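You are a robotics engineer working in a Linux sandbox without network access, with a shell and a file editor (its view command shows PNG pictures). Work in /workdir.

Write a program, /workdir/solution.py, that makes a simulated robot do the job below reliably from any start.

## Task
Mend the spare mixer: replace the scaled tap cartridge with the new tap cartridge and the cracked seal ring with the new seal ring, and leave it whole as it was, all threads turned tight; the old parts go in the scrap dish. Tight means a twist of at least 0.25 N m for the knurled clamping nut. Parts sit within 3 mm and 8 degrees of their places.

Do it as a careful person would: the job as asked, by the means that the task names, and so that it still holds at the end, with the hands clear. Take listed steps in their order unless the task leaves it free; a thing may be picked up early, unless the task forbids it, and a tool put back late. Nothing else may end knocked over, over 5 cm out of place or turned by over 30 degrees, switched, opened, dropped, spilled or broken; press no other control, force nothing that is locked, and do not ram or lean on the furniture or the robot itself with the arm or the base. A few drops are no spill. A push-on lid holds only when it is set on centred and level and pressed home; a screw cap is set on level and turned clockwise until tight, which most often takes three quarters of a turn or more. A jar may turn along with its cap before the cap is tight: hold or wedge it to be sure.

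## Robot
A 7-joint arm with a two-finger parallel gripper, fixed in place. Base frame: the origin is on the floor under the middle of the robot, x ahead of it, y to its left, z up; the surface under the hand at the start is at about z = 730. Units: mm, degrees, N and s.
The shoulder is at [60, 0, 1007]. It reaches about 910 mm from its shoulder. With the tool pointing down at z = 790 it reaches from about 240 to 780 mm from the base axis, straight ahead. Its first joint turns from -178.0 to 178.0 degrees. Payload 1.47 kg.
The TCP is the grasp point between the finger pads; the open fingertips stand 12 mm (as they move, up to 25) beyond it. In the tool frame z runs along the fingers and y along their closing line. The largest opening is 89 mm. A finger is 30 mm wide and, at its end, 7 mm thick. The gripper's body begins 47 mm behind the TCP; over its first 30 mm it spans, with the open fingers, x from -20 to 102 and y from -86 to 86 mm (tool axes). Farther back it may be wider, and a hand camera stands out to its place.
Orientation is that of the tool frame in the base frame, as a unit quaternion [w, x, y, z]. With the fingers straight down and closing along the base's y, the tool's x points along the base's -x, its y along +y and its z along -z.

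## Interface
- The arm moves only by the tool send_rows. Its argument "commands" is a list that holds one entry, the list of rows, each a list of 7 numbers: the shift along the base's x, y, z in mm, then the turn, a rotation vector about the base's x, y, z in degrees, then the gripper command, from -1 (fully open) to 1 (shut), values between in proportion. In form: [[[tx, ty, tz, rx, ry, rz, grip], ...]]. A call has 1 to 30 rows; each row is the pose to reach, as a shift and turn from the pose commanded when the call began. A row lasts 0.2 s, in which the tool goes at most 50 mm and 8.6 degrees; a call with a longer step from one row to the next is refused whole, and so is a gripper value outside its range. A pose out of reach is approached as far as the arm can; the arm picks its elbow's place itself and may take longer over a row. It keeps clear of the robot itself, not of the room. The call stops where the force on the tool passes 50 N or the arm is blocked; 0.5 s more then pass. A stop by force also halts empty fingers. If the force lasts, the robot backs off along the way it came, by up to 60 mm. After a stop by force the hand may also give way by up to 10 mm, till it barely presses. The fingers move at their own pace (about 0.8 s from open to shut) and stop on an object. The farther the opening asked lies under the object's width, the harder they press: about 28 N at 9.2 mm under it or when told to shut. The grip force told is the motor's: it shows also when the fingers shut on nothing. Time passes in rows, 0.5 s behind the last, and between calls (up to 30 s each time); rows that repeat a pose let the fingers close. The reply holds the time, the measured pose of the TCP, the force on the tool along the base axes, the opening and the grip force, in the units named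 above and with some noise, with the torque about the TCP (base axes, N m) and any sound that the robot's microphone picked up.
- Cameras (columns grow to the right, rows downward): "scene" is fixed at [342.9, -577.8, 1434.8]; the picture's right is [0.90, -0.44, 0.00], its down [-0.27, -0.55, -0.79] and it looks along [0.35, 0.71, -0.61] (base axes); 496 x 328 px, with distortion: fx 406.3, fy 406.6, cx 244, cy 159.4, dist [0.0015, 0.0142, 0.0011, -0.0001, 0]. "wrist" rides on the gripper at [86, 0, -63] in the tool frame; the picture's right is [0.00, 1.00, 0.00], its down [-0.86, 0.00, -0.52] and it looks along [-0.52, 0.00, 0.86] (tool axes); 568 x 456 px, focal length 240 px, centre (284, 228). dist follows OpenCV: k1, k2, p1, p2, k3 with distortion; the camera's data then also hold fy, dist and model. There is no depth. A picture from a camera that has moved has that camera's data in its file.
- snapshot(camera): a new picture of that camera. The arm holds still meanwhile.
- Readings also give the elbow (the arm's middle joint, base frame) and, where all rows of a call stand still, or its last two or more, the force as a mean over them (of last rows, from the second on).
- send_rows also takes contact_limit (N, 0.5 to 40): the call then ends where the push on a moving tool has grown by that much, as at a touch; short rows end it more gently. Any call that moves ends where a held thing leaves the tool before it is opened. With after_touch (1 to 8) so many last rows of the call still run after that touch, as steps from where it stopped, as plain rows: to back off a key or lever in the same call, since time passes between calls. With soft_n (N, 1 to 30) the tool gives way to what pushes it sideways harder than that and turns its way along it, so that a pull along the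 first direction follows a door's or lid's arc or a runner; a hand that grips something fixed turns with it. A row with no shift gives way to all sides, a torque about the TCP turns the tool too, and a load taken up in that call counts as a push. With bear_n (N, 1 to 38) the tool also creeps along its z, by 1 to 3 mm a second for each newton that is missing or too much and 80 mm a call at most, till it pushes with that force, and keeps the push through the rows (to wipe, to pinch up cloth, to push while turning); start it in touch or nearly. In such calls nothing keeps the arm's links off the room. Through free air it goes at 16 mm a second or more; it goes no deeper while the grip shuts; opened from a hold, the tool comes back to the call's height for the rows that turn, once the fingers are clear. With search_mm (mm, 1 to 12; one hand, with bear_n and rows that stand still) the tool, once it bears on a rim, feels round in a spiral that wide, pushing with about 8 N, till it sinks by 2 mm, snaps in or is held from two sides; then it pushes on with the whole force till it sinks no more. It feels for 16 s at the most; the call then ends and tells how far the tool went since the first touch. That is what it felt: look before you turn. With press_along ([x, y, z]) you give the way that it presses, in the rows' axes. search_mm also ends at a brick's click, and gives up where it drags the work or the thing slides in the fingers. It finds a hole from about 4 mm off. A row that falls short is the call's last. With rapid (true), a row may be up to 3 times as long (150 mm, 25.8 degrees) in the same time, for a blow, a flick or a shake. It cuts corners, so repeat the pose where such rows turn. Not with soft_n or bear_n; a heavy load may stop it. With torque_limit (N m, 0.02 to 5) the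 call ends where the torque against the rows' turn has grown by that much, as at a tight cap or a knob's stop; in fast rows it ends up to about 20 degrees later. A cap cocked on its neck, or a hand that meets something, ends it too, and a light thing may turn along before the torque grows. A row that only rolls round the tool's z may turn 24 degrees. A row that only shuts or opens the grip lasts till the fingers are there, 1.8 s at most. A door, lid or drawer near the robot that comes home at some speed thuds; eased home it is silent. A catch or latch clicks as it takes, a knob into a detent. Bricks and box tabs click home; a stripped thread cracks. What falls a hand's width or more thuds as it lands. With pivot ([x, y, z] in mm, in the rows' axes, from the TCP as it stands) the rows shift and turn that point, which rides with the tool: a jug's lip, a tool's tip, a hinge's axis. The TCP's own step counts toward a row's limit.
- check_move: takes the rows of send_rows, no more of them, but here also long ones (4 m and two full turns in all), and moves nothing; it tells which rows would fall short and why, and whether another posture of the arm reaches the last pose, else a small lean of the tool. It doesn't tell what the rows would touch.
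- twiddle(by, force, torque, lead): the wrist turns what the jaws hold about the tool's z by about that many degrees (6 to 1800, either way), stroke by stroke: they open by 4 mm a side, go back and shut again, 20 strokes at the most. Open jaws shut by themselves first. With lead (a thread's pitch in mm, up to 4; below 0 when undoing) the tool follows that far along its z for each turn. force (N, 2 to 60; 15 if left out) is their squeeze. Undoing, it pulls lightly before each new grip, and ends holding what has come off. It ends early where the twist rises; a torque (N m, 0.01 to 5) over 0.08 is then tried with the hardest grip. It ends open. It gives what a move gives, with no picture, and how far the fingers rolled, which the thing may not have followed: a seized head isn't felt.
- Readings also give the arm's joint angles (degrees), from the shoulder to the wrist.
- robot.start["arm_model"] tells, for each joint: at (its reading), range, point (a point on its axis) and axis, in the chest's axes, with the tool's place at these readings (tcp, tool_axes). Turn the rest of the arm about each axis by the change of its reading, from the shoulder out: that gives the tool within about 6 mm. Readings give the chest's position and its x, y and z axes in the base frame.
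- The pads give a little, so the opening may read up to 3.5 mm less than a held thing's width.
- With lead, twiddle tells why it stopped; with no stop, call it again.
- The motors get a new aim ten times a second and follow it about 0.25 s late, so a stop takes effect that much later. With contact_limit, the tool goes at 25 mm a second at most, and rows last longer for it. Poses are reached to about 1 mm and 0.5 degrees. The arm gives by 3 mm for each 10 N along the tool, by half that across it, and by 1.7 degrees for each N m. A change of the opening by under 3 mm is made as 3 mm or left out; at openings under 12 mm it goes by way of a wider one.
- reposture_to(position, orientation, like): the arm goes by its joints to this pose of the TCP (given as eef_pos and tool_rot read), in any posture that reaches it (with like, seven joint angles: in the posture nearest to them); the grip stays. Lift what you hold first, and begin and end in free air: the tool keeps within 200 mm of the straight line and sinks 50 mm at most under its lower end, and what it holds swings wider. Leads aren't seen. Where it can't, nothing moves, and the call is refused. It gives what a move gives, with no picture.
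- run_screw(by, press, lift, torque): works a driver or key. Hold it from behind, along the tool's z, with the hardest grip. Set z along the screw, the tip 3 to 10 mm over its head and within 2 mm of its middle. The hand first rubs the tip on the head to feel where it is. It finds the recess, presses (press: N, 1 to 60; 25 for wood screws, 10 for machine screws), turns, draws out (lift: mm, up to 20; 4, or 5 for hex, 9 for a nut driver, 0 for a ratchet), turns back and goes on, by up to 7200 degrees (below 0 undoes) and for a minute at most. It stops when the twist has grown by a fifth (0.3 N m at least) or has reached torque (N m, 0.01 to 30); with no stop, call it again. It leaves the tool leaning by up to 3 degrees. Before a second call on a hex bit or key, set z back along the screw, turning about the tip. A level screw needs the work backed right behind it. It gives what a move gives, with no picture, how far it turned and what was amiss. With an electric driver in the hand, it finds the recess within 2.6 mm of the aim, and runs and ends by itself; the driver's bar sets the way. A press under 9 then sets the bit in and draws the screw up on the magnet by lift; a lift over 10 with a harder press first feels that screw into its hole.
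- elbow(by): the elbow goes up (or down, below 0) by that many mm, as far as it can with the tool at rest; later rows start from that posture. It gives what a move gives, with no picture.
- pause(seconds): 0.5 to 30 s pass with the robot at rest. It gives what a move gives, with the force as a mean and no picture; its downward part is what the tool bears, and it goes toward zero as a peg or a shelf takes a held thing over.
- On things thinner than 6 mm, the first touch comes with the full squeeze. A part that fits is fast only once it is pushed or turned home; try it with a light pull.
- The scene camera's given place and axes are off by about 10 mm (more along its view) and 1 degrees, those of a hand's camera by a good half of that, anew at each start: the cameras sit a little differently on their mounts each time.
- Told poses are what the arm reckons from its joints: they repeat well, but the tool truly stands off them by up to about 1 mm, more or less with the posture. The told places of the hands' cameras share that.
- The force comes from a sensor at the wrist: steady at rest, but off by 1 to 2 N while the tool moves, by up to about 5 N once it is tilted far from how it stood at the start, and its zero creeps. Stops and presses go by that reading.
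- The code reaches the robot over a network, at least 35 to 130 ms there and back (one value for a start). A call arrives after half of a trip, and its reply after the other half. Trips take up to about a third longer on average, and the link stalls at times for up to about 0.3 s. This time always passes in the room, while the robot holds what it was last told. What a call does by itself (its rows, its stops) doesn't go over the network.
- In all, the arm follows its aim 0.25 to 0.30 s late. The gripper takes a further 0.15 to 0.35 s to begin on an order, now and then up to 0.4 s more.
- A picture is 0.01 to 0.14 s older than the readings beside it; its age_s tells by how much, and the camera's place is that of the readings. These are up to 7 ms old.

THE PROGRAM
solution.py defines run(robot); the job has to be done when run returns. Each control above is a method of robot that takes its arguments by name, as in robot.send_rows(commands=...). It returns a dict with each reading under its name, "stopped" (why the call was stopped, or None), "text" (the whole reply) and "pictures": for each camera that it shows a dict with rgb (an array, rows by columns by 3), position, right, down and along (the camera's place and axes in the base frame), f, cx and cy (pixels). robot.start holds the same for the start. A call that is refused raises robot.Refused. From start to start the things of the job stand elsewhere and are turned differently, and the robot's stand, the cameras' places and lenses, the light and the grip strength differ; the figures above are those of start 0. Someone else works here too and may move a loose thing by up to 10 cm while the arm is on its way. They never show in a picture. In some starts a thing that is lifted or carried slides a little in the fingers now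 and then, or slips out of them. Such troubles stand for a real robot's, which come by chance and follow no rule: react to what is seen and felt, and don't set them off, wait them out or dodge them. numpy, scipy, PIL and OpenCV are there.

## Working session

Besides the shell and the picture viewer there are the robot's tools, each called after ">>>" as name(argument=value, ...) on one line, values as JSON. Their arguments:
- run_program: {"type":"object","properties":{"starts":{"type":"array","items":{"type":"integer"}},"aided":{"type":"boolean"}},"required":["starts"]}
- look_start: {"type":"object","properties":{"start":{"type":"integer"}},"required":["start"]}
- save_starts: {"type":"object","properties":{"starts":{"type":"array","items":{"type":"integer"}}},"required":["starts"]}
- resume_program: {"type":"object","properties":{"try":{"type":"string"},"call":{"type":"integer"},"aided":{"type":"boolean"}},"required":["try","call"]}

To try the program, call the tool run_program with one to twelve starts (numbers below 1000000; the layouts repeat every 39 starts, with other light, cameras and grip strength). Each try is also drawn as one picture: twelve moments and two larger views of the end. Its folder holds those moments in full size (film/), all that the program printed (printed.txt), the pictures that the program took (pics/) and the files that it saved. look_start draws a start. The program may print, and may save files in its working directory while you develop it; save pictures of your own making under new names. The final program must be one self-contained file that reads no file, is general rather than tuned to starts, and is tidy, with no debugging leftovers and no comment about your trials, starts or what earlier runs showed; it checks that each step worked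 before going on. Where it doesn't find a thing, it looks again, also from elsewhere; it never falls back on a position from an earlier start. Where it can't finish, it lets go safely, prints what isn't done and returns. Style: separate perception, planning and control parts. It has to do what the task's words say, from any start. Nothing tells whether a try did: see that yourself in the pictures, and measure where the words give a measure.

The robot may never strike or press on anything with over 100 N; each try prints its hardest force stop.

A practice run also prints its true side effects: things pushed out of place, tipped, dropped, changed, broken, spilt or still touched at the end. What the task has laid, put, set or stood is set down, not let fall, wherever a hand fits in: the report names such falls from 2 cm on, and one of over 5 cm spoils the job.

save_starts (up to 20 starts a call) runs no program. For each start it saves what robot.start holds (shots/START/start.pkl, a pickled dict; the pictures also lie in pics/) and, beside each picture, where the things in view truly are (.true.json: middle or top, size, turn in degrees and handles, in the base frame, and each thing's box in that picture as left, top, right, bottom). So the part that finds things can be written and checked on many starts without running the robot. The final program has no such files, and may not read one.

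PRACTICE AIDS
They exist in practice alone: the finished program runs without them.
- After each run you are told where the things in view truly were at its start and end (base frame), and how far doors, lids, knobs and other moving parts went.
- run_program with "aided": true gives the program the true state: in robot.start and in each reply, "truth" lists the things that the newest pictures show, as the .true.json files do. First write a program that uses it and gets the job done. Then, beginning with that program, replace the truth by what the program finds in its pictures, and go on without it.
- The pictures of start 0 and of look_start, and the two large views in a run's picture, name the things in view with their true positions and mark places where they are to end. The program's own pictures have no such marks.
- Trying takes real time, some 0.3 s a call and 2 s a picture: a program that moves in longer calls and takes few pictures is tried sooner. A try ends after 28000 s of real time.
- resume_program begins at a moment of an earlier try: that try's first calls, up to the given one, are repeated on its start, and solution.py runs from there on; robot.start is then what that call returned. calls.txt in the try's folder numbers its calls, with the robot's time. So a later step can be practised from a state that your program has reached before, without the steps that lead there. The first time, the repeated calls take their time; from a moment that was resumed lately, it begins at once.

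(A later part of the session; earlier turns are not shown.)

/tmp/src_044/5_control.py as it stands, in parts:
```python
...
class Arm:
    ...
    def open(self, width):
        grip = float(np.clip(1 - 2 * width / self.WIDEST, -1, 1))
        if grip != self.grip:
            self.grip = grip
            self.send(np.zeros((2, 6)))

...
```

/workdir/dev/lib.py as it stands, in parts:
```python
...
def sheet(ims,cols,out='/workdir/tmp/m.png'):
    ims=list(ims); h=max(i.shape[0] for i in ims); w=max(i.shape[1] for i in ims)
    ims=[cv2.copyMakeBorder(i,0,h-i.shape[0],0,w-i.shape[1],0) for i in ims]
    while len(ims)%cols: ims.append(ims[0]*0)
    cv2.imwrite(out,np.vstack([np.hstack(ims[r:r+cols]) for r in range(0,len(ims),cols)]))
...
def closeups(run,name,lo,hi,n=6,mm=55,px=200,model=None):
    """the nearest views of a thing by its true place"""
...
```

```bash
cd /workdir && cat src/6_skills.py
```

```text
# =====================================================================================
# Skills
# =====================================================================================

class Fitter:
    """Looks, takes, carries and puts, and keeps the world up to date as it goes."""

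    def __init__(self, robot):
        self.arm, self.world = Arm(robot), World()
        self.first_sight = robot.start["pictures"]["wrist"], self.arm.tool, self.arm.width
        self.camera = Camera(*self.first_sight[:2])
        self.load, self.grip = {}, None

    # ----- moving and looking -----

    def hand(self):
        return hand_points(self.arm.width, self.load.items())

    def go(self, goal):
        """Bring the hand to a pose in free air."""
        for _ in range(4):
            if self.arm.is_at(goal):
                return
            if self.arm.tool[2, 3] > TABLE + 130 and apart(self.arm.tool, goal) > 60:
                self.arm.raise_elbow()
            self.arm.follow(route(self.arm.aim, self.arm.roll, goal, self.hand(), self.world.known()))
            self.check_grip()
        if not self.arm.is_at(goal, 2.5):
            raise Trouble("the arm does not get where it should")

    def look(self):
        return self.camera.view(self.arm.picture(), self.arm.tool, self.arm.width, self.load.items())

    def look_at(self, points, distance, bearing=None):
        """Take a picture of the points; the bearing is the camera's, seen from them."""
        def cost(tool, towards):
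            aside = 0.0 if bearing is None else abs(wrap(heading(towards) - bearing))
            return aside + 0.1 * abs(posture(tool).roll - self.arm.roll) + 0.1 * np.linalg.norm(towards)
        self.go(viewpoint(points, distance, self.camera.mount, self.hand(), self.world.known(), cost))
        return self.look()

    def look_round(self, place, distance, bearings):
        """Pictures of a place from bearings that are counted from its far side."""
        bearings = sorted(bearings, reverse=self.arm.roll < 0)
        return [self.look_at(place[None], distance, heading(place - SHOULDER_AT) + bearing)
                for bearing in bearings]

    def look_round_mixer(self, bearings=(-135, -50, 50, 135)):
        return self.look_round(apply(self.world.mixer.pose, (30, 0, 100)), 230, bearings)

    # ----- finding -----

    def survey(self):
        """Find the mixer from high up, then from close by, and then the card behind it."""
        world, arm, camera = self.world, self.arm, self.camera
        middle = heading(self.first_sight[1][:3, 3]) / 2
        if world.known():
            self.go(high_lookout(middle, np.copysign(125, arm.roll)))
        camera.mount = camera.told_mount
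        for thing in world.things:
            thing.pose = None
        views = [camera.view(*self.first_sight)]
        for bearing in (middle, middle - 30, middle + 30):
            for roll in np.copysign(125, arm.roll) * np.array((1, -1)):
                arm.follow([line(arm.aim, high_lookout(bearing, roll), arm.roll)])
                views.append(self.look())
            world.rim = table_rim(views)
            guess, score = search_table(world.whole, views, world)
            if score >= 0.15:
                break
        else:
            world.mistakes.clear()
            raise Trouble("the mixer is nowhere to be seen")
        world.assembled_at(camera.calibrate(world.whole.shape, guess, views))
        world.card.pose = search_card(views, world).pose
        close = self.look_round_mixer()
        facing = max((world.mixer.pose @ turn(0, 0, yaw) for yaw in (0, 180)),
                     key=lambda pose: likeness(world.whole, pose, views + close, [], blur=1.2)[0])
        world.assembled_at(camera.calibrate(world.whole.shape, facing, views + close))
        if likeness(world.whole, world.mixer.pose, close, [])[0] < LIKELY:
            world.mistakes.append((world.whole, guess))
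            raise Trouble("the mixer does not look as it should")
        world.card.pose = search_card(views, world).pose
        world.rim = table_rim(views + close)
        return close

    def sighted(self, thing, views):
        """Update a loose thing's pose from the pictures, and tell whether they show it."""
        seen = locate(thing, views, self.world)
        if seen is not None:
            self.world.place(thing, seen.pose)
        return seen is not None

    def confirmed(self, thing, seen):
        """Have a close look at a sighting, with an open mind as to how the thing lies; tell whether it is true."""
        if seen is None:
            return False
        views = self.look_round(apply(seen.pose, thing.centre), 130 + thing.radius, (-60, 60))
        pose, score = search_table(thing, views, self.world)
        if score >= SURE:
            self.world.place(thing, pose)
        return score >= SURE

    def find(self, thing, views=()):
        """Find a loose thing: in the pictures at hand, where it was last, and then all over the table."""
        if views and self.sighted(thing, views):
            return
        for place, distance, bearings in hunting_grounds(thing, self.world):
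            with contextlib.suppress(NoWay):
                if self.confirmed(thing, locate(thing, self.look_round(place, distance, bearings), self.world)):
                    return
        self.world.mistakes.clear()
        raise Trouble(f"the {thing.name} is nowhere to be seen")

    def find_rib(self, cartridge):
        """Look at a standing cartridge's sides, one after the other, until its rib shows."""
        views, tried, others = [], [], self.world.around(cartridge)
        for _ in range(5):
            views.append(self.look_at(cartridge.points[::20], 170, tried[-1] if tried else None))
            before = cartridge.pose
            self.find(cartridge, views[-1:])
            if apart(before, cartridge.pose) > 8:
                views, tried = views[-1:], []
            self.sighted(cartridge, views)
            cartridge.pose, contrast = keyed_pose(cartridge, views, others)
            sides = [cartridge.pose @ turn(0, 0, side) for side in SIDES]
            unseen = [heading(-pose[:3, 1]) for pose in sides if rib_contrast(pose, views, others) is None]
            unseen = [side for side in unseen if all(abs(wrap(side - bearing)) > 45 for bearing in tried)]
            if contrast > 0.55 or not unseen:
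                return
            tried.append(unseen[0])

    def found_on_cartridge(self, ring, cartridge):
        """See how a ring sits round a standing cartridge, and tell whether it is there."""
        world, views, fixed = self.world, [], self.world.on_mixer(cartridge)
        expected = None if ring_height(ring, cartridge) is None else heading(ring.middle - cartridge.middle)
        ring.pose = None
        for bearings in ((-70, 70), (0,), (140,)):
            views += self.look_round(apply(cartridge.pose, (0, 0, 35)), 160, bearings)
            if not fixed:
                self.sighted(cartridge, views)
            elif ring_is_seated(world.mixer, views):
                world.note_seated(ring)
                return True
            perches = HOOKED + (ON_NECK if fixed else ON_FLOOR)
            pose, score = ring_on(cartridge.pose, ring, perches, expected, views, world.around())
            if score >= SURE:
                world.place(ring, pose)
                return True
        return False

    def found_by_mixer(self, part):
        """Look for a part on top of the mixer and round its foot, and tell whether it is there."""
        world = self.world
        yaw = heading((world.mixer.pose if part.pose is None else part.pose)[:3, 0])
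        views = self.look_round(apply(world.mixer.pose, (0, 0, 130)), 190, (-100, 0, 100))
        part.pose = None
        if world.partner(part) and ring_is_seated(world.mixer, views):
            world.note_seated(part)
            return True
        above, below = pose_on_mixer(part, yaw, views, world), locate(part, views, world)
        if below is not None and below.score > above.score and self.confirmed(part, below):
            return True
        if above.score >= SURE and not (world.partner(part) and apart(above.pose, world.seat(part)) < 4):
            world.place(part, above.pose)
        return part.pose is not None

    def retrieve(self, part):
        """Find a part that is astray: round its cartridge, on the mixer, or on the table."""
        world, cartridge = self.world, self.world.partner(part)
        if part not in world.astray:
            return

        def fell_on(thing, height):
            away = part.last_place - thing.pose[:3, 3]
            return away[2] > height and np.hypot(*away[:2]) < 100
        if (cartridge and cartridge.pose is not None and tilt_of(cartridge.pose) < 20
                and fell_on(cartridge, 0) and self.found_on_cartridge(part, cartridge)):
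            return
        if not (fell_on(world.mixer, 90) and self.found_by_mixer(part)):
            try:
                self.find(part)
            except Trouble:
                if not self.found_by_mixer(part):
                    raise

    # ----- taking -----

    def check_grip(self):
        if self.load and self.arm.width < max(self.grip.width - 5, 1.5):
            raise Lost("the fingers are empty")

    def grasp(self, part, grip, tool):
        """Close the fingers on a part that is known to be where the tool pose expects it."""
        entry = backed_off(tool, part, grip)
        self.arm.open(grip.opening)
        self.go(entry)
        self.arm.feel(tool, 5, 3.0)
        if self.arm.is_at(tool, 2.5):
            self.arm.shut()
            if abs(self.arm.width - grip.width) < 3.5:
                self.load, self.grip, part.pose = {part: hold_of(part, grip, self.arm.tool)}, grip, None
                return
            self.arm.open(grip.opening)
        self.arm.feel(entry, 10, 4.0)
        self.world.mistakes.append((part, part.pose))
        self.world.doubt(part, part.pose)
        raise Trouble(f"the fingers did not get hold of the {part.name}")

    def grasp_in_place(self, part, grip):
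        """Take hold of a part that is on the mixer."""
        options = grasps(part, grip, (0,), self.world)
        if not options:
            self.world.doubt(part, part.pose)
            raise Trouble(f"the hand can't get at the {part.name}")
        self.grasp(part, grip, options[0][1])

    def take(self, part, goals, identify=None):
        """Pick a loose part up so that it can go to one of the goals; tell whether there is such a way.

        Where its turn takes several looks to identify, that holds for as long as it stays in its place.
        """
        for _ in range(4):
            plan = transfer(part, goals, self.world)
            if plan is None:
                return False
            (grip, tool), planned = plan, part.pose
            self.arm.open(grip.opening)
            self.go(low_lookout(backed_off(tool, part, grip), self.hand(), self.world.known()))
            self.find(part, [self.look()])
            if identify and apart(planned, part.pose) < 4:
                part.pose = shift((part.pose - planned)[:3, 3]) @ planned
            if is_near(planned, part.pose, 6, 12):
                self.grasp(part, grip, part.pose @ inverse(planned) @ tool)
                self.lift_clear()
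                return True
            if identify:
                identify(part)
        raise Trouble(f"the {part.name} does not stay in its place")

    def lift_clear(self):
        """Raise what is held out of whatever it stood in."""
        clear = shift(0, 0, 12) @ self.arm.aim
        if self.world.off_axis(clear[:3, 3]) < 45:
            clear = over_stack(clear, self.load.items(), self.world)
        self.arm.move(line(self.arm.aim, clear, step=6.0))
        self.check_grip()

    def check_hold(self, view):
        """See whether the part has slid in the fingers."""
        part, hold = next(iter(self.load.items()))
        seen = held_pose(part, self.arm.tool, hold, view, self.world.around())
        slide = inverse(self.arm.tool) @ seen.pose @ inverse(hold)
        self.load = {thing: slide @ pose for thing, pose in self.load.items()}

    def regrip(self, roll):
        """Take a new grip on a part that stays where it is, with the wrist at this roll."""
        self.arm.open(self.grip.width + 11)
        self.arm.spin(self.arm.roll - roll)
        self.arm.shut()
        self.check_grip()

    def let_go(self):
        """Give up the hold: set down whatever is still between the fingers, and get the hand clear."""
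        arm, world, load, self.load = self.arm, self.world, self.load, {}
        arm.pause()
        for part, hold in load.items():
            world.doubt(part, arm.tool @ hold)
            part.pose = part.pose if world.on_mixer(part) else None
        if arm.width > 2.5:
            with contextlib.suppress(Lost):
                arm.feel(shift(0, 0, TABLE - lowest(arm.aim, self.hand())) @ arm.aim, 3, 3.0)
        arm.open(self.grip.opening)
        arm.feel(pulled_in(arm.aim @ shift(0, 0, -40)), 10, 4.0)

    # ----- putting -----

    def tool_for(self, goal):
        """The tool pose that has the held part at the goal."""
        return goal @ inverse(next(iter(self.load.values())))

    def choose_goal(self, goals):
        part, hold = next(iter(self.load.items()))
        return best_goal(part, self.grip, inverse(hold), goals, self.world)[1]

    def release(self, opening=None):
        """Let go of what is held and draw the hand back."""
        tool, load, self.load = self.arm.tool, self.load, {}
        for thing, hold in load.items():
            self.world.doubt(thing, tool @ hold)
        self.arm.open(opening or self.grip.opening)
        self.arm.feel(backed_off(self.arm.aim, next(iter(load)), self.grip), 10, 4.0)

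    def put(self, goals):
        """Set the held part down at the best of the goals that the function gives; tell whether it can."""
        part, world = next(iter(self.load)), self.world
        for slack in (10, 10, 20, 20):
            goal = self.choose_goal(goals())
            if goal is None:
                return False
            self.go(low_lookout(shift(0, 0, 30) @ self.tool_for(goal), self.hand(), world.known()))
            view, dish = self.look(), world.dish.pose
            self.check_hold(view)
            if world.within_dish(goal[:3, 3]) > 0:
                self.find(world.dish, [view])
                if not is_near(dish, world.dish.pose, 5, 5):
                    continue
            tool = self.tool_for(goal)
            self.go(shift(0, 0, 30) @ tool)
            free = (self.arm.feel(shift(0, 0, 10) @ tool, 4, 3.0)
                    and self.arm.feel(shift(0, 0, -12) @ tool, 3, 1.0))
            if not free and self.arm.tool[2, 3] < tool[2, 3] + slack:
                self.release()
                part.pose = goal
                self.find(part, [self.look()])
                return True
            self.lift_clear()
            self.review()
        raise Trouble(f"the {part.name} can't be set down")

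    def park(self):
        """Set the held part down on the open table, upright if the hold allows."""
        part = next(iter(self.load))
        for rest in (part.standing, *part.tumbled):
            if self.put(lambda: free_spots(part, self.world, rest)):
                return
        raise Lost(f"there is no place to reach with the {part.name}")

    def review(self):
        """Look anew at all that lies loose."""
        views = self.look_round_mixer()
        for thing in self.world.loose():
            self.sighted(thing, views)

    # ----- fitting -----

    def set_on(self, goals, slack, force, width):
        """Lower the held part to within the slack of a goal on the mixer; give the tool pose that has it there.

        Where it does not go on, it is put aside for a fresh grip.
        """
        part = next(iter(self.load))
        for _ in range(2):
            goal = self.choose_goal(goals)
            if goal is None:
                break
            self.go(over_stack(self.tool_for(goal), self.load.items(), self.world))
            self.check_hold(self.look())
            tool = self.tool_for(goal)
            self.go(over_stack(tool, self.load.items(), self.world))
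            if self.lower_onto(tool, slack, force, width):
                return tool
            self.lift_clear()
        self.park()
        raise Trouble(f"the {part.name} does not go on the mixer")

    def sink(self, tool, force=4.0):
        """Go straight down to a touch; give how far that is short of the tool pose."""
        self.arm.feel(shift(0, 0, tool[2, 3] - 3 - self.arm.aim[2, 3]) @ self.arm.aim, force)
        return self.arm.tool[2, 3] - tool[2, 3]

    def lower_onto(self, tool, slack, force, width):
        """Lower the held part to within the slack of its place, feeling for the way where it sticks."""
        for _ in range(3):
            if self.sink(tool) <= slack:
                return True
            self.arm.search(force, width)
        return self.arm.tool[2, 3] - tool[2, 3] <= slack

    def hop_down(self, tool):
        """Lower a ring round a loose cartridge, which a push would drag: where it catches, try beside."""
        across = unit(tool[:3, 0] * (1, 1, 0))
        for x, y in ((2, 0), (-2, 0), (0, 1.8), (0, -1.8), (4, 0), (-4, 0), (0, 0)):
            if self.sink(tool, 2.5) < 10:
                return
            self.arm.lift(4)
            height = self.arm.aim[2, 3] - tool[2, 3]
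            self.arm.move(line(self.arm.aim, shift(x * across + y * np.cross(UP, across) + height * UP) @ tool))

    def key_in(self, tool):
        """Press a cartridge that sits on its rib and turn it, until the rib drops into its slot."""
        arm, stops = self.arm, 0
        arm.lift(-5, 1.0)
        for sweep in (-12, *18 * [21]):
            if arm.roll < -140:
                arm.lift(5)
                self.regrip(arm.roll + 270)
                arm.lift(-5, 1.0)
            pressed_at = arm.tool[2, 3]
            stops = 0 if arm.spin(sweep, step=0.7, torque_limit=0.2) else stops + 1
            if stops:
                arm.spin(-2.5 * np.sign(sweep))
            if stops == 2 or arm.tool[2, 3] < pressed_at - 1.5:
                break
            if stops:
                arm.lift(pressed_at - arm.tool[2, 3] - 3.5, 1.0)
        self.sink(tool)

    def lead_down(self, ring, cartridge):
        """Take a ring that is caught on a cartridge from outside, level it and lead it down."""
        world, fixed = self.world, self.world.on_mixer(cartridge)
        bottom = world.seat(ring)[2, 3] if fixed else cartridge.pose[2, 3] + RING_DROP
        plan = levelling(ring.pose, cartridge.pose, bottom, world.known(ring, cartridge), 1)
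        if plan is None:
            world.doubt(ring, ring.pose)
            raise Trouble(f"the hand can't get at the {ring.name}")
        entry, tool, *way, last = plan[1]
        self.grasp(ring, ROUND_GRIP, tool)
        for station in way:
            self.arm.move(line(self.arm.aim, station, step=3.0, turning=4.0))
        if fixed:
            self.lower_onto(last, 2.5, 5, 2.5)
        else:
            self.hop_down(last)
        self.release()
```

```bash
cd /workdir && cat src/7_job.py; cat dev/debug.py
```

```text
# =====================================================================================
# The job
# =====================================================================================

STROKE = 135.0
THREAD_TURN = 600.0
SNUG, TIGHT = 0.3, 0.45

Step = namedtuple("Step", "words advance needed", defaults=(True,))


class Job:
    """The steps of the repair.

    Each call of a step does what comes next, going by how things stand, and tells whether the step
    is done.  So a step can be taken up again from wherever it was broken off.
    """

    def __init__(self, robot):
        self.fitter = Fitter(robot)
        self.arm, self.world = self.fitter.arm, self.fitter.world
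        self.nut_threaded = True

    def steps(self):
        """The steps in their order; the later ones can't do without those that are needed."""
        world = self.world
        return [Step("find the things", self.find_things),
                Step("take the handle off", lambda: self.take_off(world.handle)),
                Step("take the dome cover off", lambda: self.take_off(world.dome)),
                Step("undo the clamping nut", lambda: self.take_off(world.nut)),
                Step("take the scaled cartridge and the cracked ring out", self.take_out_old_parts),
                Step("put the old parts in the scrap dish", self.scrap_old_parts, False),
                Step("fit the new cartridge", lambda: self.insert(world.new_cartridge)),
                Step("fit the new ring", self.fit_ring),
                Step("screw the clamping nut tight", self.fit_nut),
                Step("press the dome cover on", lambda: self.press_on(world.dome)),
                Step("press the handle on", lambda: self.press_on(world.handle)),
                Step("see that the old parts are in the scrap dish", self.check_dish, False),
                Step("see that the mixer is whole", self.check_mixer, False)]

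    def find_things(self):
        views = self.fitter.survey()
        for thing in (self.world.dish, self.world.new_cartridge, self.world.new_ring):
            self.fitter.find(thing, views)
        return True

    # ----- stripping -----

    def lift_off(self, part):
        self.fitter.grasp_in_place(part, part.grips[-1])
        if part is self.world.nut and self.nut_threaded:
            self.unscrew()
        self.arm.lift(12, 2.0)
        self.fitter.lift_clear()

    def take_off(self, part):
        self.fitter.retrieve(part)
        if self.world.on_mixer(part):
            self.lift_off(part)
        if self.fitter.load:
            self.fitter.park()
        return True

    def unscrew(self):
        """Turn the nut stroke by stroke until it follows a light pull."""
        for _ in range(10):
            self.fitter.regrip(STROKE)
            self.arm.spin(2 * STROKE, THREAD_PITCH * 2 * STROKE / 360, 15.0)
            held_at = self.arm.aim
            if self.arm.feel(shift(0, 0, 5) @ held_at, 4, 0.7):
                self.nut_threaded = False
                return
            self.arm.move(line(self.arm.aim, held_at))
        raise Lost("the clamping nut does not come off")

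    def hook(self, ring, cartridge):
        """Lift a ring from its seat and hook it over the cartridge's shoulder."""
        ring.pose = self.world.seat(ring)
        self.fitter.grasp_in_place(ring, ROUND_GRIP._replace(spins=(90, 270)))
        self.arm.lift(cartridge.pose[2, 3] + SHOULDER + 2 - self.world.seat(ring)[2, 3], 3.0)
        self.arm.move(line(self.arm.aim, shift(7.7 * self.world.mixer.pose[:3, 1]) @ self.arm.aim, step=2.0))
        self.arm.feel(shift(0, 0, -5) @ self.arm.aim, 2, 0.5)
        self.fitter.release()

    def take_out_old_parts(self):
        """Only what is inside keeps a ring round in the fingers, so it leaves the mixer on its cartridge."""
        world, fitter = self.world, self.fitter
        ring, cartridge = world.old_ring, world.old_cartridge
        fitter.retrieve(cartridge)
        fitter.retrieve(ring)
        if len(fitter.load) == 2:
            rider = inverse(fitter.load[cartridge]) @ fitter.load[ring]
            if not fitter.put(lambda: unhooking_spots(cartridge, rider, world)):
                fitter.park()
        elif not world.on_mixer(ring):
            return self.take_off(cartridge)
        elif not world.on_mixer(cartridge):
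            self.insert(cartridge)
        elif world.is_seated(ring):
            self.hook(ring, cartridge)
        elif (ring_height(ring, cartridge) or 0) < SHOULDER - 3:
            fitter.lead_down(ring, cartridge)
        else:
            fitter.grasp_in_place(cartridge, STEM_GRIP)
            fitter.load[ring], ring.pose = inverse(self.arm.tool) @ ring.pose, None
            self.arm.lift(40, 3.0)
            fitter.lift_clear()
        return False

    def scrap_old_parts(self):
        """An empty ring goes in first, since the hand needs the most room for it."""
        world, fitter = self.world, self.fitter
        ring, cartridge = world.old_ring, world.old_cartridge
        fitter.retrieve(cartridge)
        fitter.retrieve(ring)
        height = ring_height(ring, cartridge)
        if height is not None and height > 15:
            fitter.lead_down(ring, cartridge)
        elif not world.in_dish(ring):
            if height is not None or not self.scrap(ring):
                self.shift_aside(cartridge if height is not None or world.in_dish(cartridge) else ring)
        elif not world.in_dish(cartridge):
            if not self.scrap(cartridge):
                self.shift_aside(cartridge)
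        else:
            return True
        return False

    def scrap(self, part):
        """Bring a loose part to the dish, where it may lie as it does now; tell whether there is a way."""
        world, fitter = self.world, self.fitter
        for rest in (part.standing, *part.tumbled):
            if fitter.load or fitter.take(part, dish_spots(part, world, rest)):
                if fitter.put(lambda: dish_spots(part, world, rest)):
                    return True
        return False

    # ----- putting together -----

    def shift_aside(self, part):
        """Bring a loose part to the open table, as near to upright as one move can."""
        rests = (part.standing, *part.tumbled)
        if not (self.fitter.load
                or any(self.fitter.take(part, free_spots(part, self.world, rest)) for rest in rests)):
            self.world.doubt(part, part.pose)
            raise Trouble(f"the hand can't get at the {part.name}")
        self.fitter.park()

    def fetch(self, part, goals, identify=None):
        """Take a part so that it can go on the mixer, by way of the open table if need be."""
        fitter = self.fitter
        fitter.retrieve(part)
        if self.world.on_mixer(part):
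            self.lift_off(part)
        if fitter.load:
            return
        for _ in range(7):
            if tilt_of(part.pose) < 30:
                if identify:
                    identify(part)
                if fitter.take(part, goals, identify):
                    return
            self.shift_aside(part)
        raise Trouble(f"the {part.name} can't be taken as it should")

    def insert(self, cartridge):
        world, fitter = self.world, self.fitter
        fitter.retrieve(cartridge)
        if world.is_seated(cartridge):
            world.note_seated(cartridge)
            return True
        goals = [(0.0, world.seat(cartridge))]
        self.fetch(cartridge, goals, fitter.find_rib if cartridge is world.new_cartridge else None)
        tool = fitter.set_on(goals, 14, 8, 4)
        if self.arm.tool[2, 3] > tool[2, 3] + 2.5:
            fitter.key_in(tool)
        home = self.arm.tool[2, 3] <= tool[2, 3] + 2.5
        fitter.release()
        if home:
            world.note_seated(cartridge)
        return home

    def fit_ring(self):
        world, fitter = self.world, self.fitter
        ring, cartridge = world.new_ring, world.new_cartridge
        fitter.retrieve(ring)
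        if world.is_seated(ring):
            return True
        if ring_height(ring, cartridge) is None:
            goals = hooking_spots(cartridge, world)
            self.fetch(ring, goals)
            fitter.set_on(goals, 4.5, 3, 2)
            fitter.release(13)
        else:
            fitter.lead_down(ring, cartridge)
        return False

    def fit_nut(self):
        world, fitter, nut = self.world, self.fitter, self.world.nut
        start = world.seat(nut) @ shift(0, 0, 4)
        self.fetch(nut, turned_round(start))
        fitter.set_on(turned_round(start), 2.5, 6, 3)
        fitter.release()
        world.place(nut, start)
        fitter.grasp_in_place(nut, NUT_GRIP)
        self.nut_threaded = True
        turned = self.tighten()
        fitter.release()
        world.note_seated(nut)
        if turned < THREAD_TURN:
            raise Trouble("the clamping nut does not get tight as it should")
        return True

    def tighten(self):
        """Turn the nut stroke by stroke; give how far it went till it was tight, or 0 if it never was."""
        arm, turned = self.arm, 0.0
        for _ in range(10):
            self.fitter.regrip(-STROKE)
            free = arm.spin(-2 * STROKE, -THREAD_PITCH * 2 * STROKE / 360, 9.0, torque_limit=SNUG)
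            turned += arm.roll + STROKE
            if not free:
                self.fitter.regrip(arm.roll - 40 if arm.roll > 60 else arm.roll)
                if not arm.spin(-20, 0, 1.5, torque_limit=TIGHT) and "torque" in arm.stopped:
                    return turned
        return 0.0

    def press_on(self, part):
        world, fitter, arm = self.world, self.fitter, self.arm
        goals = [(0.0, world.seat(part))]
        self.fetch(part, goals)
        fitter.set_on(goals, 3.5, 5, 3)
        for force in (28, 38):
            arm.sounds.clear()
            arm.feel(shift(0, 0, -force * 0.95) @ arm.aim, force, force / 30)
            arm.lift(0.8 * max(0.0, arm.force[2] - 8), 3.0)
            if arm.sounds[-1:] == ["snap"]:
                fitter.release()
                if arm.sounds[-1] != "snap":
                    raise Trouble(f"the {part.name} does not stay on")
                world.note_seated(part)
                return True
        fitter.lift_clear()
        fitter.park()
        raise Trouble(f"the {part.name} does not snap on")

    # ----- checking -----

    def check_dish(self):
        world, fitter = self.world, self.fitter
        if not fitter.load:
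            views = fitter.look_round(world.dish.middle, 200, (-60, 60))
            fitter.find(world.dish, views)
            for part in (world.old_cartridge, world.old_ring):
                if part not in world.astray and not fitter.sighted(part, views):
                    world.doubt(part, part.pose)
        return self.scrap_old_parts()

    def check_mixer(self):
        """The handle can only be at its place when all that is under it is down."""
        world, seat = self.world, self.world.seat(self.world.handle)
        views = self.fitter.look_round_mixer((-60, 60))
        pose, score = fitted_poses(world.handle, [seat], grid(0, 1), ON_AXIS, views, world.around(world.handle))[0]
        if score < SURE or not is_near(pose, seat, 3, 8):
            raise Trouble("the handle does not sit as it should")
        return True

    # ----- troubles -----

    def persist(self, step):
        """Carry a step through, picking up after its troubles; give the last one if it can't be done."""
        troubles = []
        for _ in range(16):
            try:
                if step.advance():
                    return None
            except Trouble as trouble:
                troubles.append(trouble)
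                if isinstance(trouble, Lost):
                    self.fitter.let_go()
                if len(troubles) > 6:
                    break
        return troubles[-1] if troubles else Trouble("it does not come right")

    def stand_back(self):
        """Put down what is held and get the hand clear of everything."""
        fitter = self.fitter
        with contextlib.suppress(Trouble):
            if fitter.load:
                fitter.lift_clear()
                fitter.park()
        if fitter.load:
            fitter.let_go()
        with contextlib.suppress(Trouble):
            fitter.go(low_lookout(self.arm.aim, fitter.hand(), self.world.known()))


def run(robot):
    job = Job(robot)
    steps, undone = job.steps(), []
    for index, step in enumerate(steps):
        trouble = job.persist(step)
        if trouble:
            job.stand_back()
            undone.append(f"{step.words} ({trouble})")
            if step.needed:
                undone += [later.words for later in steps[index + 1:]]
                break
    print("Not done: " + "; ".join(undone) if undone else "The mixer is mended.")


# ---------------- development overlay ----------------
import pickle, time, traceback
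STRESS, SEED = 0, 0
np.set_printoptions(precision=1, suppress=True, linewidth=220)
NAMES = {"handle": "tap handle", "dome cover": "dome cover", "clamping nut": "knurled clamping nut", "cracked ring": "cracked seal ring",
         "new ring": "new seal ring", "scaled cartridge": "scaled tap cartridge", "new cartridge": "new tap cartridge", "scrap dish": "scrap dish"}
DBG = dict(calls=0, truth={}, pics=0, depth=0, log=[], t0=time.process_time())
TRACE = open('trace.txt', 'w')
def say(*a): print(f"{DBG['calls']:4d}", " " * DBG['depth'], *a, file=TRACE, flush=True)
class Spy:
    def __init__(s, r):
        s.r, s.start, s.Refused = r, r.start, r.Refused
        s.see(r.start); s.rng = np.random.default_rng(int(np.asarray(r.start['pictures']['wrist']['rgb']).sum()) + SEED)
    def see(s, reply):
        if reply.get('pictures'):
            DBG['truth'] = {t['name']: t for t in reply.get('truth') or []}
    def __getattr__(s, name):
        def call(**k):
            load = 'job' in DBG and DBG['job'].fitter.load
            if (STRESS and name == 'send_rows' and load and not set(k) - {'commands'} and k['commands'][0][0][6] == 1
                    and np.linalg.norm(k['commands'][0][-1][:3]) > 10 and s.rng.random() < STRESS and DBG.get('drops', 0) < 5):
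                DBG['drops'] = DBG.get('drops', 0) + 1
                rows = k['commands'][0]; rows = rows[:s.rng.integers(1, len(rows) + 1)]
                w = s.r.send_rows(commands=[rows])['width']
                s.r.send_rows(commands=[[[0] * 6 + [1 - 2 * (w + 7) / 89]] * 3])
                reply = dict(s.r.send_rows(commands=[[[0] * 6 + [1]] * 2])); DBG['calls'] += 3
                reply['stopped'] = 'left the tool'; say('INDUCED DROP', [t.name for t in load], np.array(reply['eef_pos']), 'w', reply['width'])
                return reply
            reply = getattr(s.r, name)(**k); DBG['calls'] += 1; s.see(reply)
            if name != 'snapshot':
                ex = [l.split('; the commanded')[0].replace('the force on the tool changed by as much as was asked', 'touch') for l in reply['text'].split('\n') if l.split(':')[0] not in ('time_s', 'eef_pos', 'tool_rot', 'contact_force', 'wrist_torque', 'width', 'gripper_force', 'elbow', 'chest position', 'chest axes', 'joint angles', 'mean force', 'stops so far') and not l.startswith('joints allow')]
                if ex: say('  *', name, {a: b for a, b in k.items() if a != 'commands'}, np.array(reply['eef_pos']), 'F', np.array(reply['contact_force']), 'w', reply['width'], 'j7 %.0f' % reply['joint angles'][6], ' | '.join(ex)[:200])
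            return reply
        return call
def truth_of(thing):
    for n, t in DBG['truth'].items():
        if n == NAMES.get(thing.name) or (thing.name == 'clamping nut' and 'nut' in n): return t
def versus(thing, pose):
    if pose is None: return 'none'
    mid = apply(pose, thing.centre); s = f"{mid} yaw {heading(pose[:3, 0]):.0f} tilt {tilt_of(pose):.0f}"
    t = truth_of(thing)
    if t:
        c = np.array(t.get('centre', t.get('top'))); e = mid - c
        if thing.name == 'scrap dish': e[2] = 0
        s += f" | err {e} truth yaw {t['yaw']:.0f} tilt {t.get('tilt')}" + (' BADEST' if np.linalg.norm(e) > 3 else '')
    return s
def trace(cls, name, after=None, before=None):
    old = getattr(cls, name)
    def new(self, *a, **k):
        if before is not False: say(name, *[x.name for x in a if isinstance(x, Thing)])
        DBG['depth'] += 1
        try: r = old(self, *a, **k)
        except Trouble as e:
            if not getattr(e, 'told', 0): say('TROUBLE', type(e).__name__, e, 'at', self.arm.tool[:3, 3], 'w', self.arm.width); e.told = 1
            raise
        finally: DBG['depth'] -= 1
        if after: after(self, r, *a)
        return r
    setattr(cls, name, new)
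def wrapf(name, after):
    old = globals()[name]
    def new(*a, **k):
        t = time.process_time(); r = old(*a, **k); after(r, time.process_time() - t, *a); return r
    globals()[name] = new
_view = Camera.view
def view(self, picture, tool, opening, load=()):
    v = _view(self, picture, tool, opening, load); v.index = DBG['calls']
    w = DBG['job'].world
    DBG['log'].append(dict(call=DBG['calls'], tool=tool, opening=opening, mount=self.mount, table=self.table_colour, load=[(t.name, h) for t, h in load],
                           poses={t.name: t.pose for t in w.things}, truth=DBG['truth'], rim=w.rim))
    pickle.dump(DBG['log'], open('log.pkl', 'wb'))
    return v
Camera.view = view
SC = []
wrapf('poses_on_table', lambda r, t, *a: SC.append('%.2f' % best_of(r).score))
def said_locate(r, t, thing, views, world):
    say('locate', thing.name, [v.index for v in views], '/'.join(SC), versus(thing, r and r.pose), '%.1fs' % t); SC.clear()
wrapf('locate', said_locate)
wrapf('search_card', lambda r, t, *a: (say('card', SC, apply(r[0], (62.8, 0, 134)), '%.0f' % heading(r[0][:3, 0]), '%.1fs' % t), SC.clear()))
wrapf('ring_on', lambda r, t, c, ring, perches, expected, views, o: say('ring on', ring.name, [v.index for v in views], '%.2f' % r.score, 'dir %.0f exp' % heading(r.pose[:3, 2]), expected and round(expected), 'z %.0f' % (r.pose - c)[2, 3], versus(ring, r.pose)))
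wrapf('pose_on_mixer', lambda r, t, part, yaw, views, w: say('on mixer', part.name, [v.index for v in views], '%.2f' % r.score, versus(part, r.pose).replace('BADEST', 'bad'), '%.1fs' % t))
wrapf('held_pose', lambda r, t, part, tool, hold, view, others: say('hold', 'SLID %s' % (inverse(tool) @ r.pose - hold)[:3, 3] if apart(r.pose, tool @ hold) > 0.01 else 'kept', '%.2f' % r.score, versus(part, r.pose)))
wrapf('ring_is_seated', lambda r, t, *a: say('ring seated', r, [(n[:3], np.array(x['centre']), x['tilt']) for n, x in DBG['truth'].items() if 'ring' in n and x['centre'][2] > 800]))
wrapf('keyed_pose', lambda r, t, c, views, o: say('rib %.2f at %.0f' % (r.score, heading(r.pose[:3, 0])), len(views)))
wrapf('transfer', lambda r, t, *a: say('transfer', None if r is None else f"w {r[0].width} lean {lean_of(r[1]):.0f} roll {posture(r[1]).roll:.0f}", '%.1fs' % t))
trace(Fitter, 'survey', lambda s, r: say('mixer', s.world.mixer.pose[:3, 3], '%.1f' % heading(s.world.mixer.pose[:3, 0]), 'mount', s.camera.mount[:3, 3]))
trace(Fitter, 'grasp', lambda s, r, *a: say(' held w', s.arm.width, s.arm.tool[:3, 3], 'lean %.0f j7 %.0f/%.0f' % (lean_of(s.arm.tool), s.arm.roll, posture(s.arm.tool).roll)))
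trace(Fitter, 'find_rib', lambda s, r, c: say(' rib', versus(c, c.pose)))
trace(Fitter, 'lower_onto', lambda s, r, tool, *a: say(' lowered', r, (s.arm.tool - tool)[:3, 3]))
for n in ('take', 'put', 'found_on_cartridge', 'found_by_mixer', 'lead_down', 'review', 'set_on', 'let_go', 'hop_down'): trace(Fitter, n)
trace(Fitter, 'key_in', lambda s, r, *a: say(' keyed', (s.arm.tool - a[0])[:3, 3]))
trace(Fitter, 'confirmed', lambda s, r, t, seen: seen and (say(' confirmed', r, '/'.join(SC), versus(t, t.pose if r else None)), SC.clear()), before=False)
trace(Job, 'tighten', lambda s, r: say(' turned', round(r)))
for n in ('go', 'find'): trace(Fitter, n, before=False)
for n in ('take_off', 'take_out_old_parts', 'scrap_old_parts', 'insert', 'fit_ring', 'fit_nut', 'press_on', 'check_dish', 'check_mixer', 'stand_back', 'shift_aside', 'scrap'): trace(Job, n)
_init = Job.__init__
def init(self, robot):
    DBG['job'] = self; _init(self, robot)
Job.__init__ = init
_run = run
def run(robot):
    try: _run(Spy(robot))
    except Exception: print('CRASH', traceback.format_exc()[-600:]); say('CRASH', traceback.format_exc())
    import resource
    say('cpu %.0f s, mem %.0f MB' % (time.process_time() - DBG['t0'], resource.getrusage(resource.RUSAGE_SELF).ru_maxrss / 1024))
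```

```bash
cd /workdir && cat dev/lib.py dev/bench2.py dev/bench3.py dev/exp.py dev/sum.sh dev/ed.py dev/show.py; ls runs | tail -12 | tr '\n' ' '
```

```text
import glob,pickle,os,sys,json,time
import numpy as np,cv2
np.set_printoptions(precision=2,suppress=True,linewidth=200,legacy="1.25")
for _f in sorted(glob.glob('/workdir/src/[0-7]_*.py')): exec(compile(open(_f).read(),_f,'exec'))
class Log:
    def __init__(s,run):
        s.dir=f'/workdir/runs/{run}' if '_start' in run else glob.glob(f'/workdir/runs/{run}*')[0]; L=pickle.load(open(s.dir+'/log.pkl','rb'))
        P=sorted(glob.glob(s.dir+'/pics/*_wrist.png'),key=lambda p:int(os.path.basename(p).split('_')[0]))
        s.E={}
        for e,p in zip(L,P): e['png']=p; s.E[e['call']]=e
        s.final=L[-1]['mount']
    def world(s,c):
        w=World(); e=s.E[c]; w.rim=e['rim']
        for t in w.things: t.pose=e['poses'][t.name]
        return w
    def view(s,c,w=None,mount=None):
        e=s.E[c]; d=json.load(open(e['png'][:-3]+'json')); d['rgb']=cv2.imread(e['png'])[:,:,::-1]
        cam=Camera.__new__(Camera); cam.mount=s.final if mount is None else mount; cam.table_colour=e['table']
        w=w or s.world(c); by={t.name:t for t in w.things}
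        v=cam.view(d,e['tool'],e['opening'],[(by[n],h) for n,h in e['load']]); v.rgb=d['rgb']; v.name=f"{os.path.basename(s.dir)}:{c}"; v.tool=e['tool']; v.truth=e['truth']; v.index=c
        v.load=[(by[n],h) for n,h in e['load']]
        return v
def bright(rgb):
    im=rgb.astype(np.float32); im=im/np.percentile(im,97)
    return np.clip(im**0.7*235,0,255).astype(np.uint8)[:,:,::-1]
def draw(v,items,centre=None,half=80,k=3,others=()):
    if centre is None: x0=y0=0; size=(int(568*k),int(456*k))
    else: x0,y0=np.round(v.project(np.array(centre,float))).astype(int)-half; size=(int(2*half*k),)*2
    im=cv2.warpAffine(bright(v.rgb),np.array([[k,0,-x0*k],[0,k,-y0*k]],float),size,flags=cv2.INTER_CUBIC)
    for i,(sh,po) in enumerate(items):
        P,N=v.outline(sh,po,[it for j,it in enumerate(items) if j!=i]+list(others),4)
        for u in v.project(apply(po,P)):
            cv2.circle(im,tuple(np.round((u-[x0,y0])*k*16).astype(int)),int(8+2*k),(0,255,0),-1,cv2.LINE_AA,4)
    cv2.putText(im,v.name,(4,14),0,0.45,(0,255,255),1)
    return im
def sheet(ims,cols,out='/workdir/tmp/m.png'):
    ims=list(ims); h=max(i.shape[0] for i in ims); w=max(i.shape[1] for i in ims)
    ims=[cv2.copyMakeBorder(i,0,h-i.shape[0],0,w-i.shape[1],0) for i in ims]
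    while len(ims)%cols: ims.append(ims[0]*0)
    cv2.imwrite(out,np.vstack([np.hstack(ims[r:r+cols]) for r in range(0,len(ims),cols)]))
NAMES = {"handle": "tap handle", "dome cover": "dome cover", "clamping nut": "knurled clamping nut", "cracked ring": "cracked seal ring",
         "new ring": "new seal ring", "scaled cartridge": "scaled tap cartridge", "new cartridge": "new tap cartridge", "scrap dish": "scrap dish"}
def true_pose(t,truth):
    r=truth.get(NAMES.get(t.name))
    if not r or r.get('tilt',0)>2: return None
    if t.name=='scrap dish':
        c=r.get('top',r.get('centre')); return upright(c[0],c[1],730,r['yaw'])
    return shift(np.array(r['centre'],float))@turn(0,0,r['yaw'])@shift(-t.centre)
def layout(s):
    l=pickle.load(open('/workdir/dev/layouts.pkl','rb'))[s]; w=World(); w.assembled_at(l['mixer'])
    w.rim=np.array([[-1,0,200.],[1,0,-1100],[0,1,-480],[0,-1,-480]]) if s!=6 else l['rim']
    for n in ('card','dish','new_cartridge','new_ring'): getattr(w,n).pose=l[n]
    y=apply(inverse(w.mixer.pose),w.card.pose[:3,3])[1]
    if y<140: w.card.pose=shift(w.mixer.pose[:3,1]*min(140-y,40))@w.card.pose
    return w
def closeups(run,name,lo,hi,n=6,mm=55,px=200,model=None):
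    """the nearest views of a thing by its true place"""
    L=Log(run); c=[]
    for k,e in L.E.items():
        t=e['truth'].get(NAMES[name])
        if t and lo<=k<=hi:
            C=np.array(t['centre'],float); loc=apply(inverse(e['tool']@L.final),C)
            if loc[2]>0 and (np.abs(loc[:2])<loc[2]*np.array((0.9,0.7))).all(): c.append((np.linalg.norm(loc),k,C,round(heading((e['tool']@L.final)[:3,3]-C)/35)))
    out=[];seen=set()
    for d,k,C,b in sorted(c,key=lambda x:x[0]):
        if b in seen or len(out)>=n: continue
        seen.add(b); v=L.view(k); h=int(mm/v.pixel_size(C)); out.append(draw(v,model(v,C) if model else [],C,h,px/h))
    return out
# bench2.py NAME runs... : global search on logged single views; true vs. other ways of lying
exec(open('/workdir/dev/lib.py').read())
exec(os.environ.get('PRE',''))
name=sys.argv[1]; rows=[]
for d in [d for r in sys.argv[2:] for d in sorted(glob.glob(f'/workdir/runs/{r}*'))]:
    L=Log(os.path.basename(d)); seen={}
    for c in list(L.E)[3:]:
        e=L.E[c]; tr=e['truth'].get(NAMES[name])
        if not tr or tr['centre'][2]>770 or name in [n for n,h in e['load']]: continue
        w=L.world(c); t=[x for x in w.things if x.name==name][0]; C=np.array(tr['centre'],float); cam=e['tool']@L.final
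        if np.linalg.norm(C-cam[:3,3])>300: continue
        key=(round(tr['tilt']/90),round(heading(cam[:3,3]-C)/40),round(C[0]/30))
        if key in seen: continue
        v=L.view(c,w); t.pose=None
        pts=C+grid(15,15)
        if not (v.shows(pts,15)&~hidden_by([*v.hand,*w.around(t)],pts,v.eye)).all(): continue
        seen[key]=1; sc=[]
        for rest in (t.standing,*t.tumbled):
            s=best_of(poses_on_table(t,[upright(C[0]+6,C[1]-5,w.floor_at(C),y)@rest for y in t.yaws(rest)],22,[v],w))
            sc.append((s.score,0 if s.pose is None else np.linalg.norm(apply(s.pose,t.centre)-C),tilt_of(rest)))
        i=int(np.argmin([abs(x[2]-tr['tilt']) for x in sc])); f=max(x[0] for j,x in enumerate(sc) if j!=i)
        rows.append((sc[i][2],sc[i][0],sc[i][1],f,v.name))
for k in (0,90,180):
    r=[x for x in rows if abs(x[0]-k)<5]
    if r:
        a=np.array([x[1:4] for x in r]); print(k,'n',len(r),'score',np.percentile(a[:,0],(0,10,50)),'err',np.percentile(a[:,1],(50,90,100)),'margin',np.percentile(a[:,0]-a[:,2],(0,10,50)))
        print('   ',[(x[4][4:],*np.round(x[1:4],2)) for x in sorted(r,key=lambda x:x[1]-x[3]-0.03*x[2])[:4]])
# bench3.py NAME runs... : global search on logged single views: true score, found?, best false score
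exec(open('/workdir/dev/lib.py').read().replace('/workdir/src/',__import__('os').environ.get('SRC','/workdir/src')+'/'))
exec(os.environ.get('PRE',''))
name=sys.argv[1]; rows=[]; rng=np.random.default_rng(0); cand=[]
for d in [d for r in sys.argv[2:] for d in sorted(glob.glob(f'/workdir/runs/{r}*'))]:
    L=Log(os.path.basename(d)); seen=set()
    for c in list(L.E)[5:]:
        e=L.E[c]; tr=e['truth'].get(NAMES[name])
        if not tr or tr['centre'][2]>775 or e['load'] or 5<tr['tilt']%90<85: continue
        C=np.array(tr['centre'],float); cam=e['tool']@L.final; loc=apply(inverse(cam),C)
        if np.linalg.norm(loc)>330 or (np.abs(loc[:2])>loc[2]*np.array((0.9,0.6))).any(): continue
        key=(round(tr['tilt']/90),round(heading(cam[:3,3]-C)/40),round(C[0]/30))
        if key not in seen: seen.add(key); cand.append((L,c,C,round(tr['tilt']/90)*90))
N=int(os.environ.get('N',12)); t0=time.time()
for k in (0,90,180):
    cs=[x for x in cand if x[3]==k]; rows=[]
    for i in rng.permutation(len(cs)):
        L,c,C,_=cs[i]; w=L.world(c); v=L.view(c,w); t=[x for x in w.things if x.name==name][0]; t.pose=None
        if len(rows)>=N: break
        if hidden_by([*v.hand,*w.around(t)],C+grid(10,10)+5*UP,v.eye).mean()>0.3: continue
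        p,s=search_table(t,[v],w); ok=p is not None and np.linalg.norm(apply(p,t.centre)-C)<5 and abs(tilt_of(p)-k)<20
        old=w.has_room; w.has_room=lambda th,po: old(th,po) and np.linalg.norm(apply(po,t.centre)-C)>t.radius+15
        q,f=search_table(t,[v],w); rows.append((s if ok else -s,f,v.name,None if q is None else (apply(q,t.centre)[:2].round().tolist(),round(tilt_of(q)))))
    if rows:
        print(name,k,'true',np.sort([r[0] for r in rows]),'\n   false',np.sort([r[1] for r in rows]).clip(0))
        print('   ',[(r[2][2:],round(r[0],2)) for r in sorted(rows)[:2]],[(r[2][2:],round(r[1],2),r[3]) for r in sorted(rows,key=lambda r:-r[1])[:2]],'%.0fs'%(time.time()-t0),flush=True)
# exp.py RUN CALL script.py : solution.py = program + overlay + beliefs of that moment + script (def exp(job, fitter, arm, world))
import sys,os,pickle,glob,numpy as np
run,call,script=sys.argv[1],int(sys.argv[2]),sys.argv[3]
L=pickle.load(open(f'/workdir/runs/{run}/log.pkl','rb')); e=[x for x in L if x['call']<=call][-1]; nxt=[x for x in L if x['call']>=call][0]
os.system('/workdir/dev/build.sh')
t=lambda a: None if a is None else np.round(a,5).tolist()
state=dict(mount=t(L[-1]['mount']),table=t(e['table']),rim=t(nxt['rim']),poses={n:t(p) for n,p in nxt['poses'].items()})
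open('/workdir/solution.py','a').write(f'''
STATE={state!r}
{open(script).read()}
def T(*names):
    DBG['job'].fitter.look()
    a=DBG['job'].arm
    say('  tcp',a.tool[:3,3],'w',a.width,'F',a.force,[(n.split()[0],t.get('centre'),t['yaw'],t.get('tilt')) for n,t in DBG['truth'].items() if any(k in n for k in names)])
def _run(robot):
    robot.start=dict(robot.start); robot.start['pictures']=robot.snapshot(camera='wrist')['pictures']
    job=Job(robot); f=job.fitter; f.camera.mount=np.array(STATE['mount']); f.camera.table_colour=np.float32(STATE['table']); f.first_picture=None
    job.world.rim=np.array(STATE['rim'])
    for t in job.world.things:
        p=STATE['poses'][t.name]
        if p is not None: t.pose=np.array(p); t.last_place=t.middle
    job.arm.grip=1.0 if robot.start['gripper_force']>10 else 1-2*job.arm.width/89
    exp(job,f,job.arm,job.world)
''')
#!/bin/sh
# sum.sh RUN [width] [lines]: short account of each try
for d in /workdir/runs/$1_*; do echo "== $(basename $d) $(tail -1 $d/trace.txt | awk '{print $1, "calls"}') $(grep -hE 'Not done|mended' $d/printed.txt | cut -c1-200)"; grep -E "TROUBLE|BADEST|CRASH|Error|INDUCED|thud|SLID|force on the tool passed|blocked|Refused|heard.*crack|keyed|on mixer|confirmed|shift_aside|lowered False|review" $d/trace.txt | sed -E 's/ +/ /g' | cut -c1-${2:-170} | head -${3:-25}; done
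def sub(f,a,b,n=1):
    f='/workdir/src/'+[x for x in __import__('os').listdir('/workdir/src') if x.startswith(str(f))][0]
    s=open(f).read(); assert s.count(a)>=1,(f,a); open(f,'w').write(s.replace(a,b) if n==0 else s.replace(a,b,n))
def between(f,a,b,new):
    f='/workdir/src/'+[x for x in __import__('os').listdir('/workdir/src') if x.startswith(str(f))][0]
    s=open(f).read(); i=s.index(a); j=len(s) if b is None else s.index(b,i); open(f,'w').write(s[:i]+new+s[j:])
# show.py cols k run:call[,call..][:half] ...   overlay of the beliefs held at the next picture
exec(open('/workdir/dev/lib.py').read())
cols,k=int(sys.argv[1]),float(sys.argv[2]); ims=[]
for a in sys.argv[3:]:
    run,calls,*h=a.split(':'); L=Log(run)
    for c in map(int,calls.split(',')):
        w=L.world(c); v=L.view(c,w)
        items=[] if os.environ.get('BARE') else w.around()+[(t.shape,v.tool@hh) for t,hh in v.load]
        if h: ims.append(draw(v,items,apply(v.tool,(0,0,float(h[1]) if len(h)>1 else 40)),int(h[0]),k))
        else: ims.append(draw(v,items,None,0,k))
sheet(ims,cols)
042_start77 043_start45 043_start49 043_start77 044_start0 044_start1 044_start2 044_start3 044_start4 044_start5 044_start7 044_start8 
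```

```bash
cd /workdir && cat > /tmp/v1.py <<'E'
exec(open('/workdir/dev/lib.py').read())
ims=closeups('044_start0','scaled cartridge',212,900,5,55,140)+closeups('044_start8','handle',28,900,5,80,140)
sheet(ims,5)
E
python3 /tmp/v1.py
```

```text
(no output)
```

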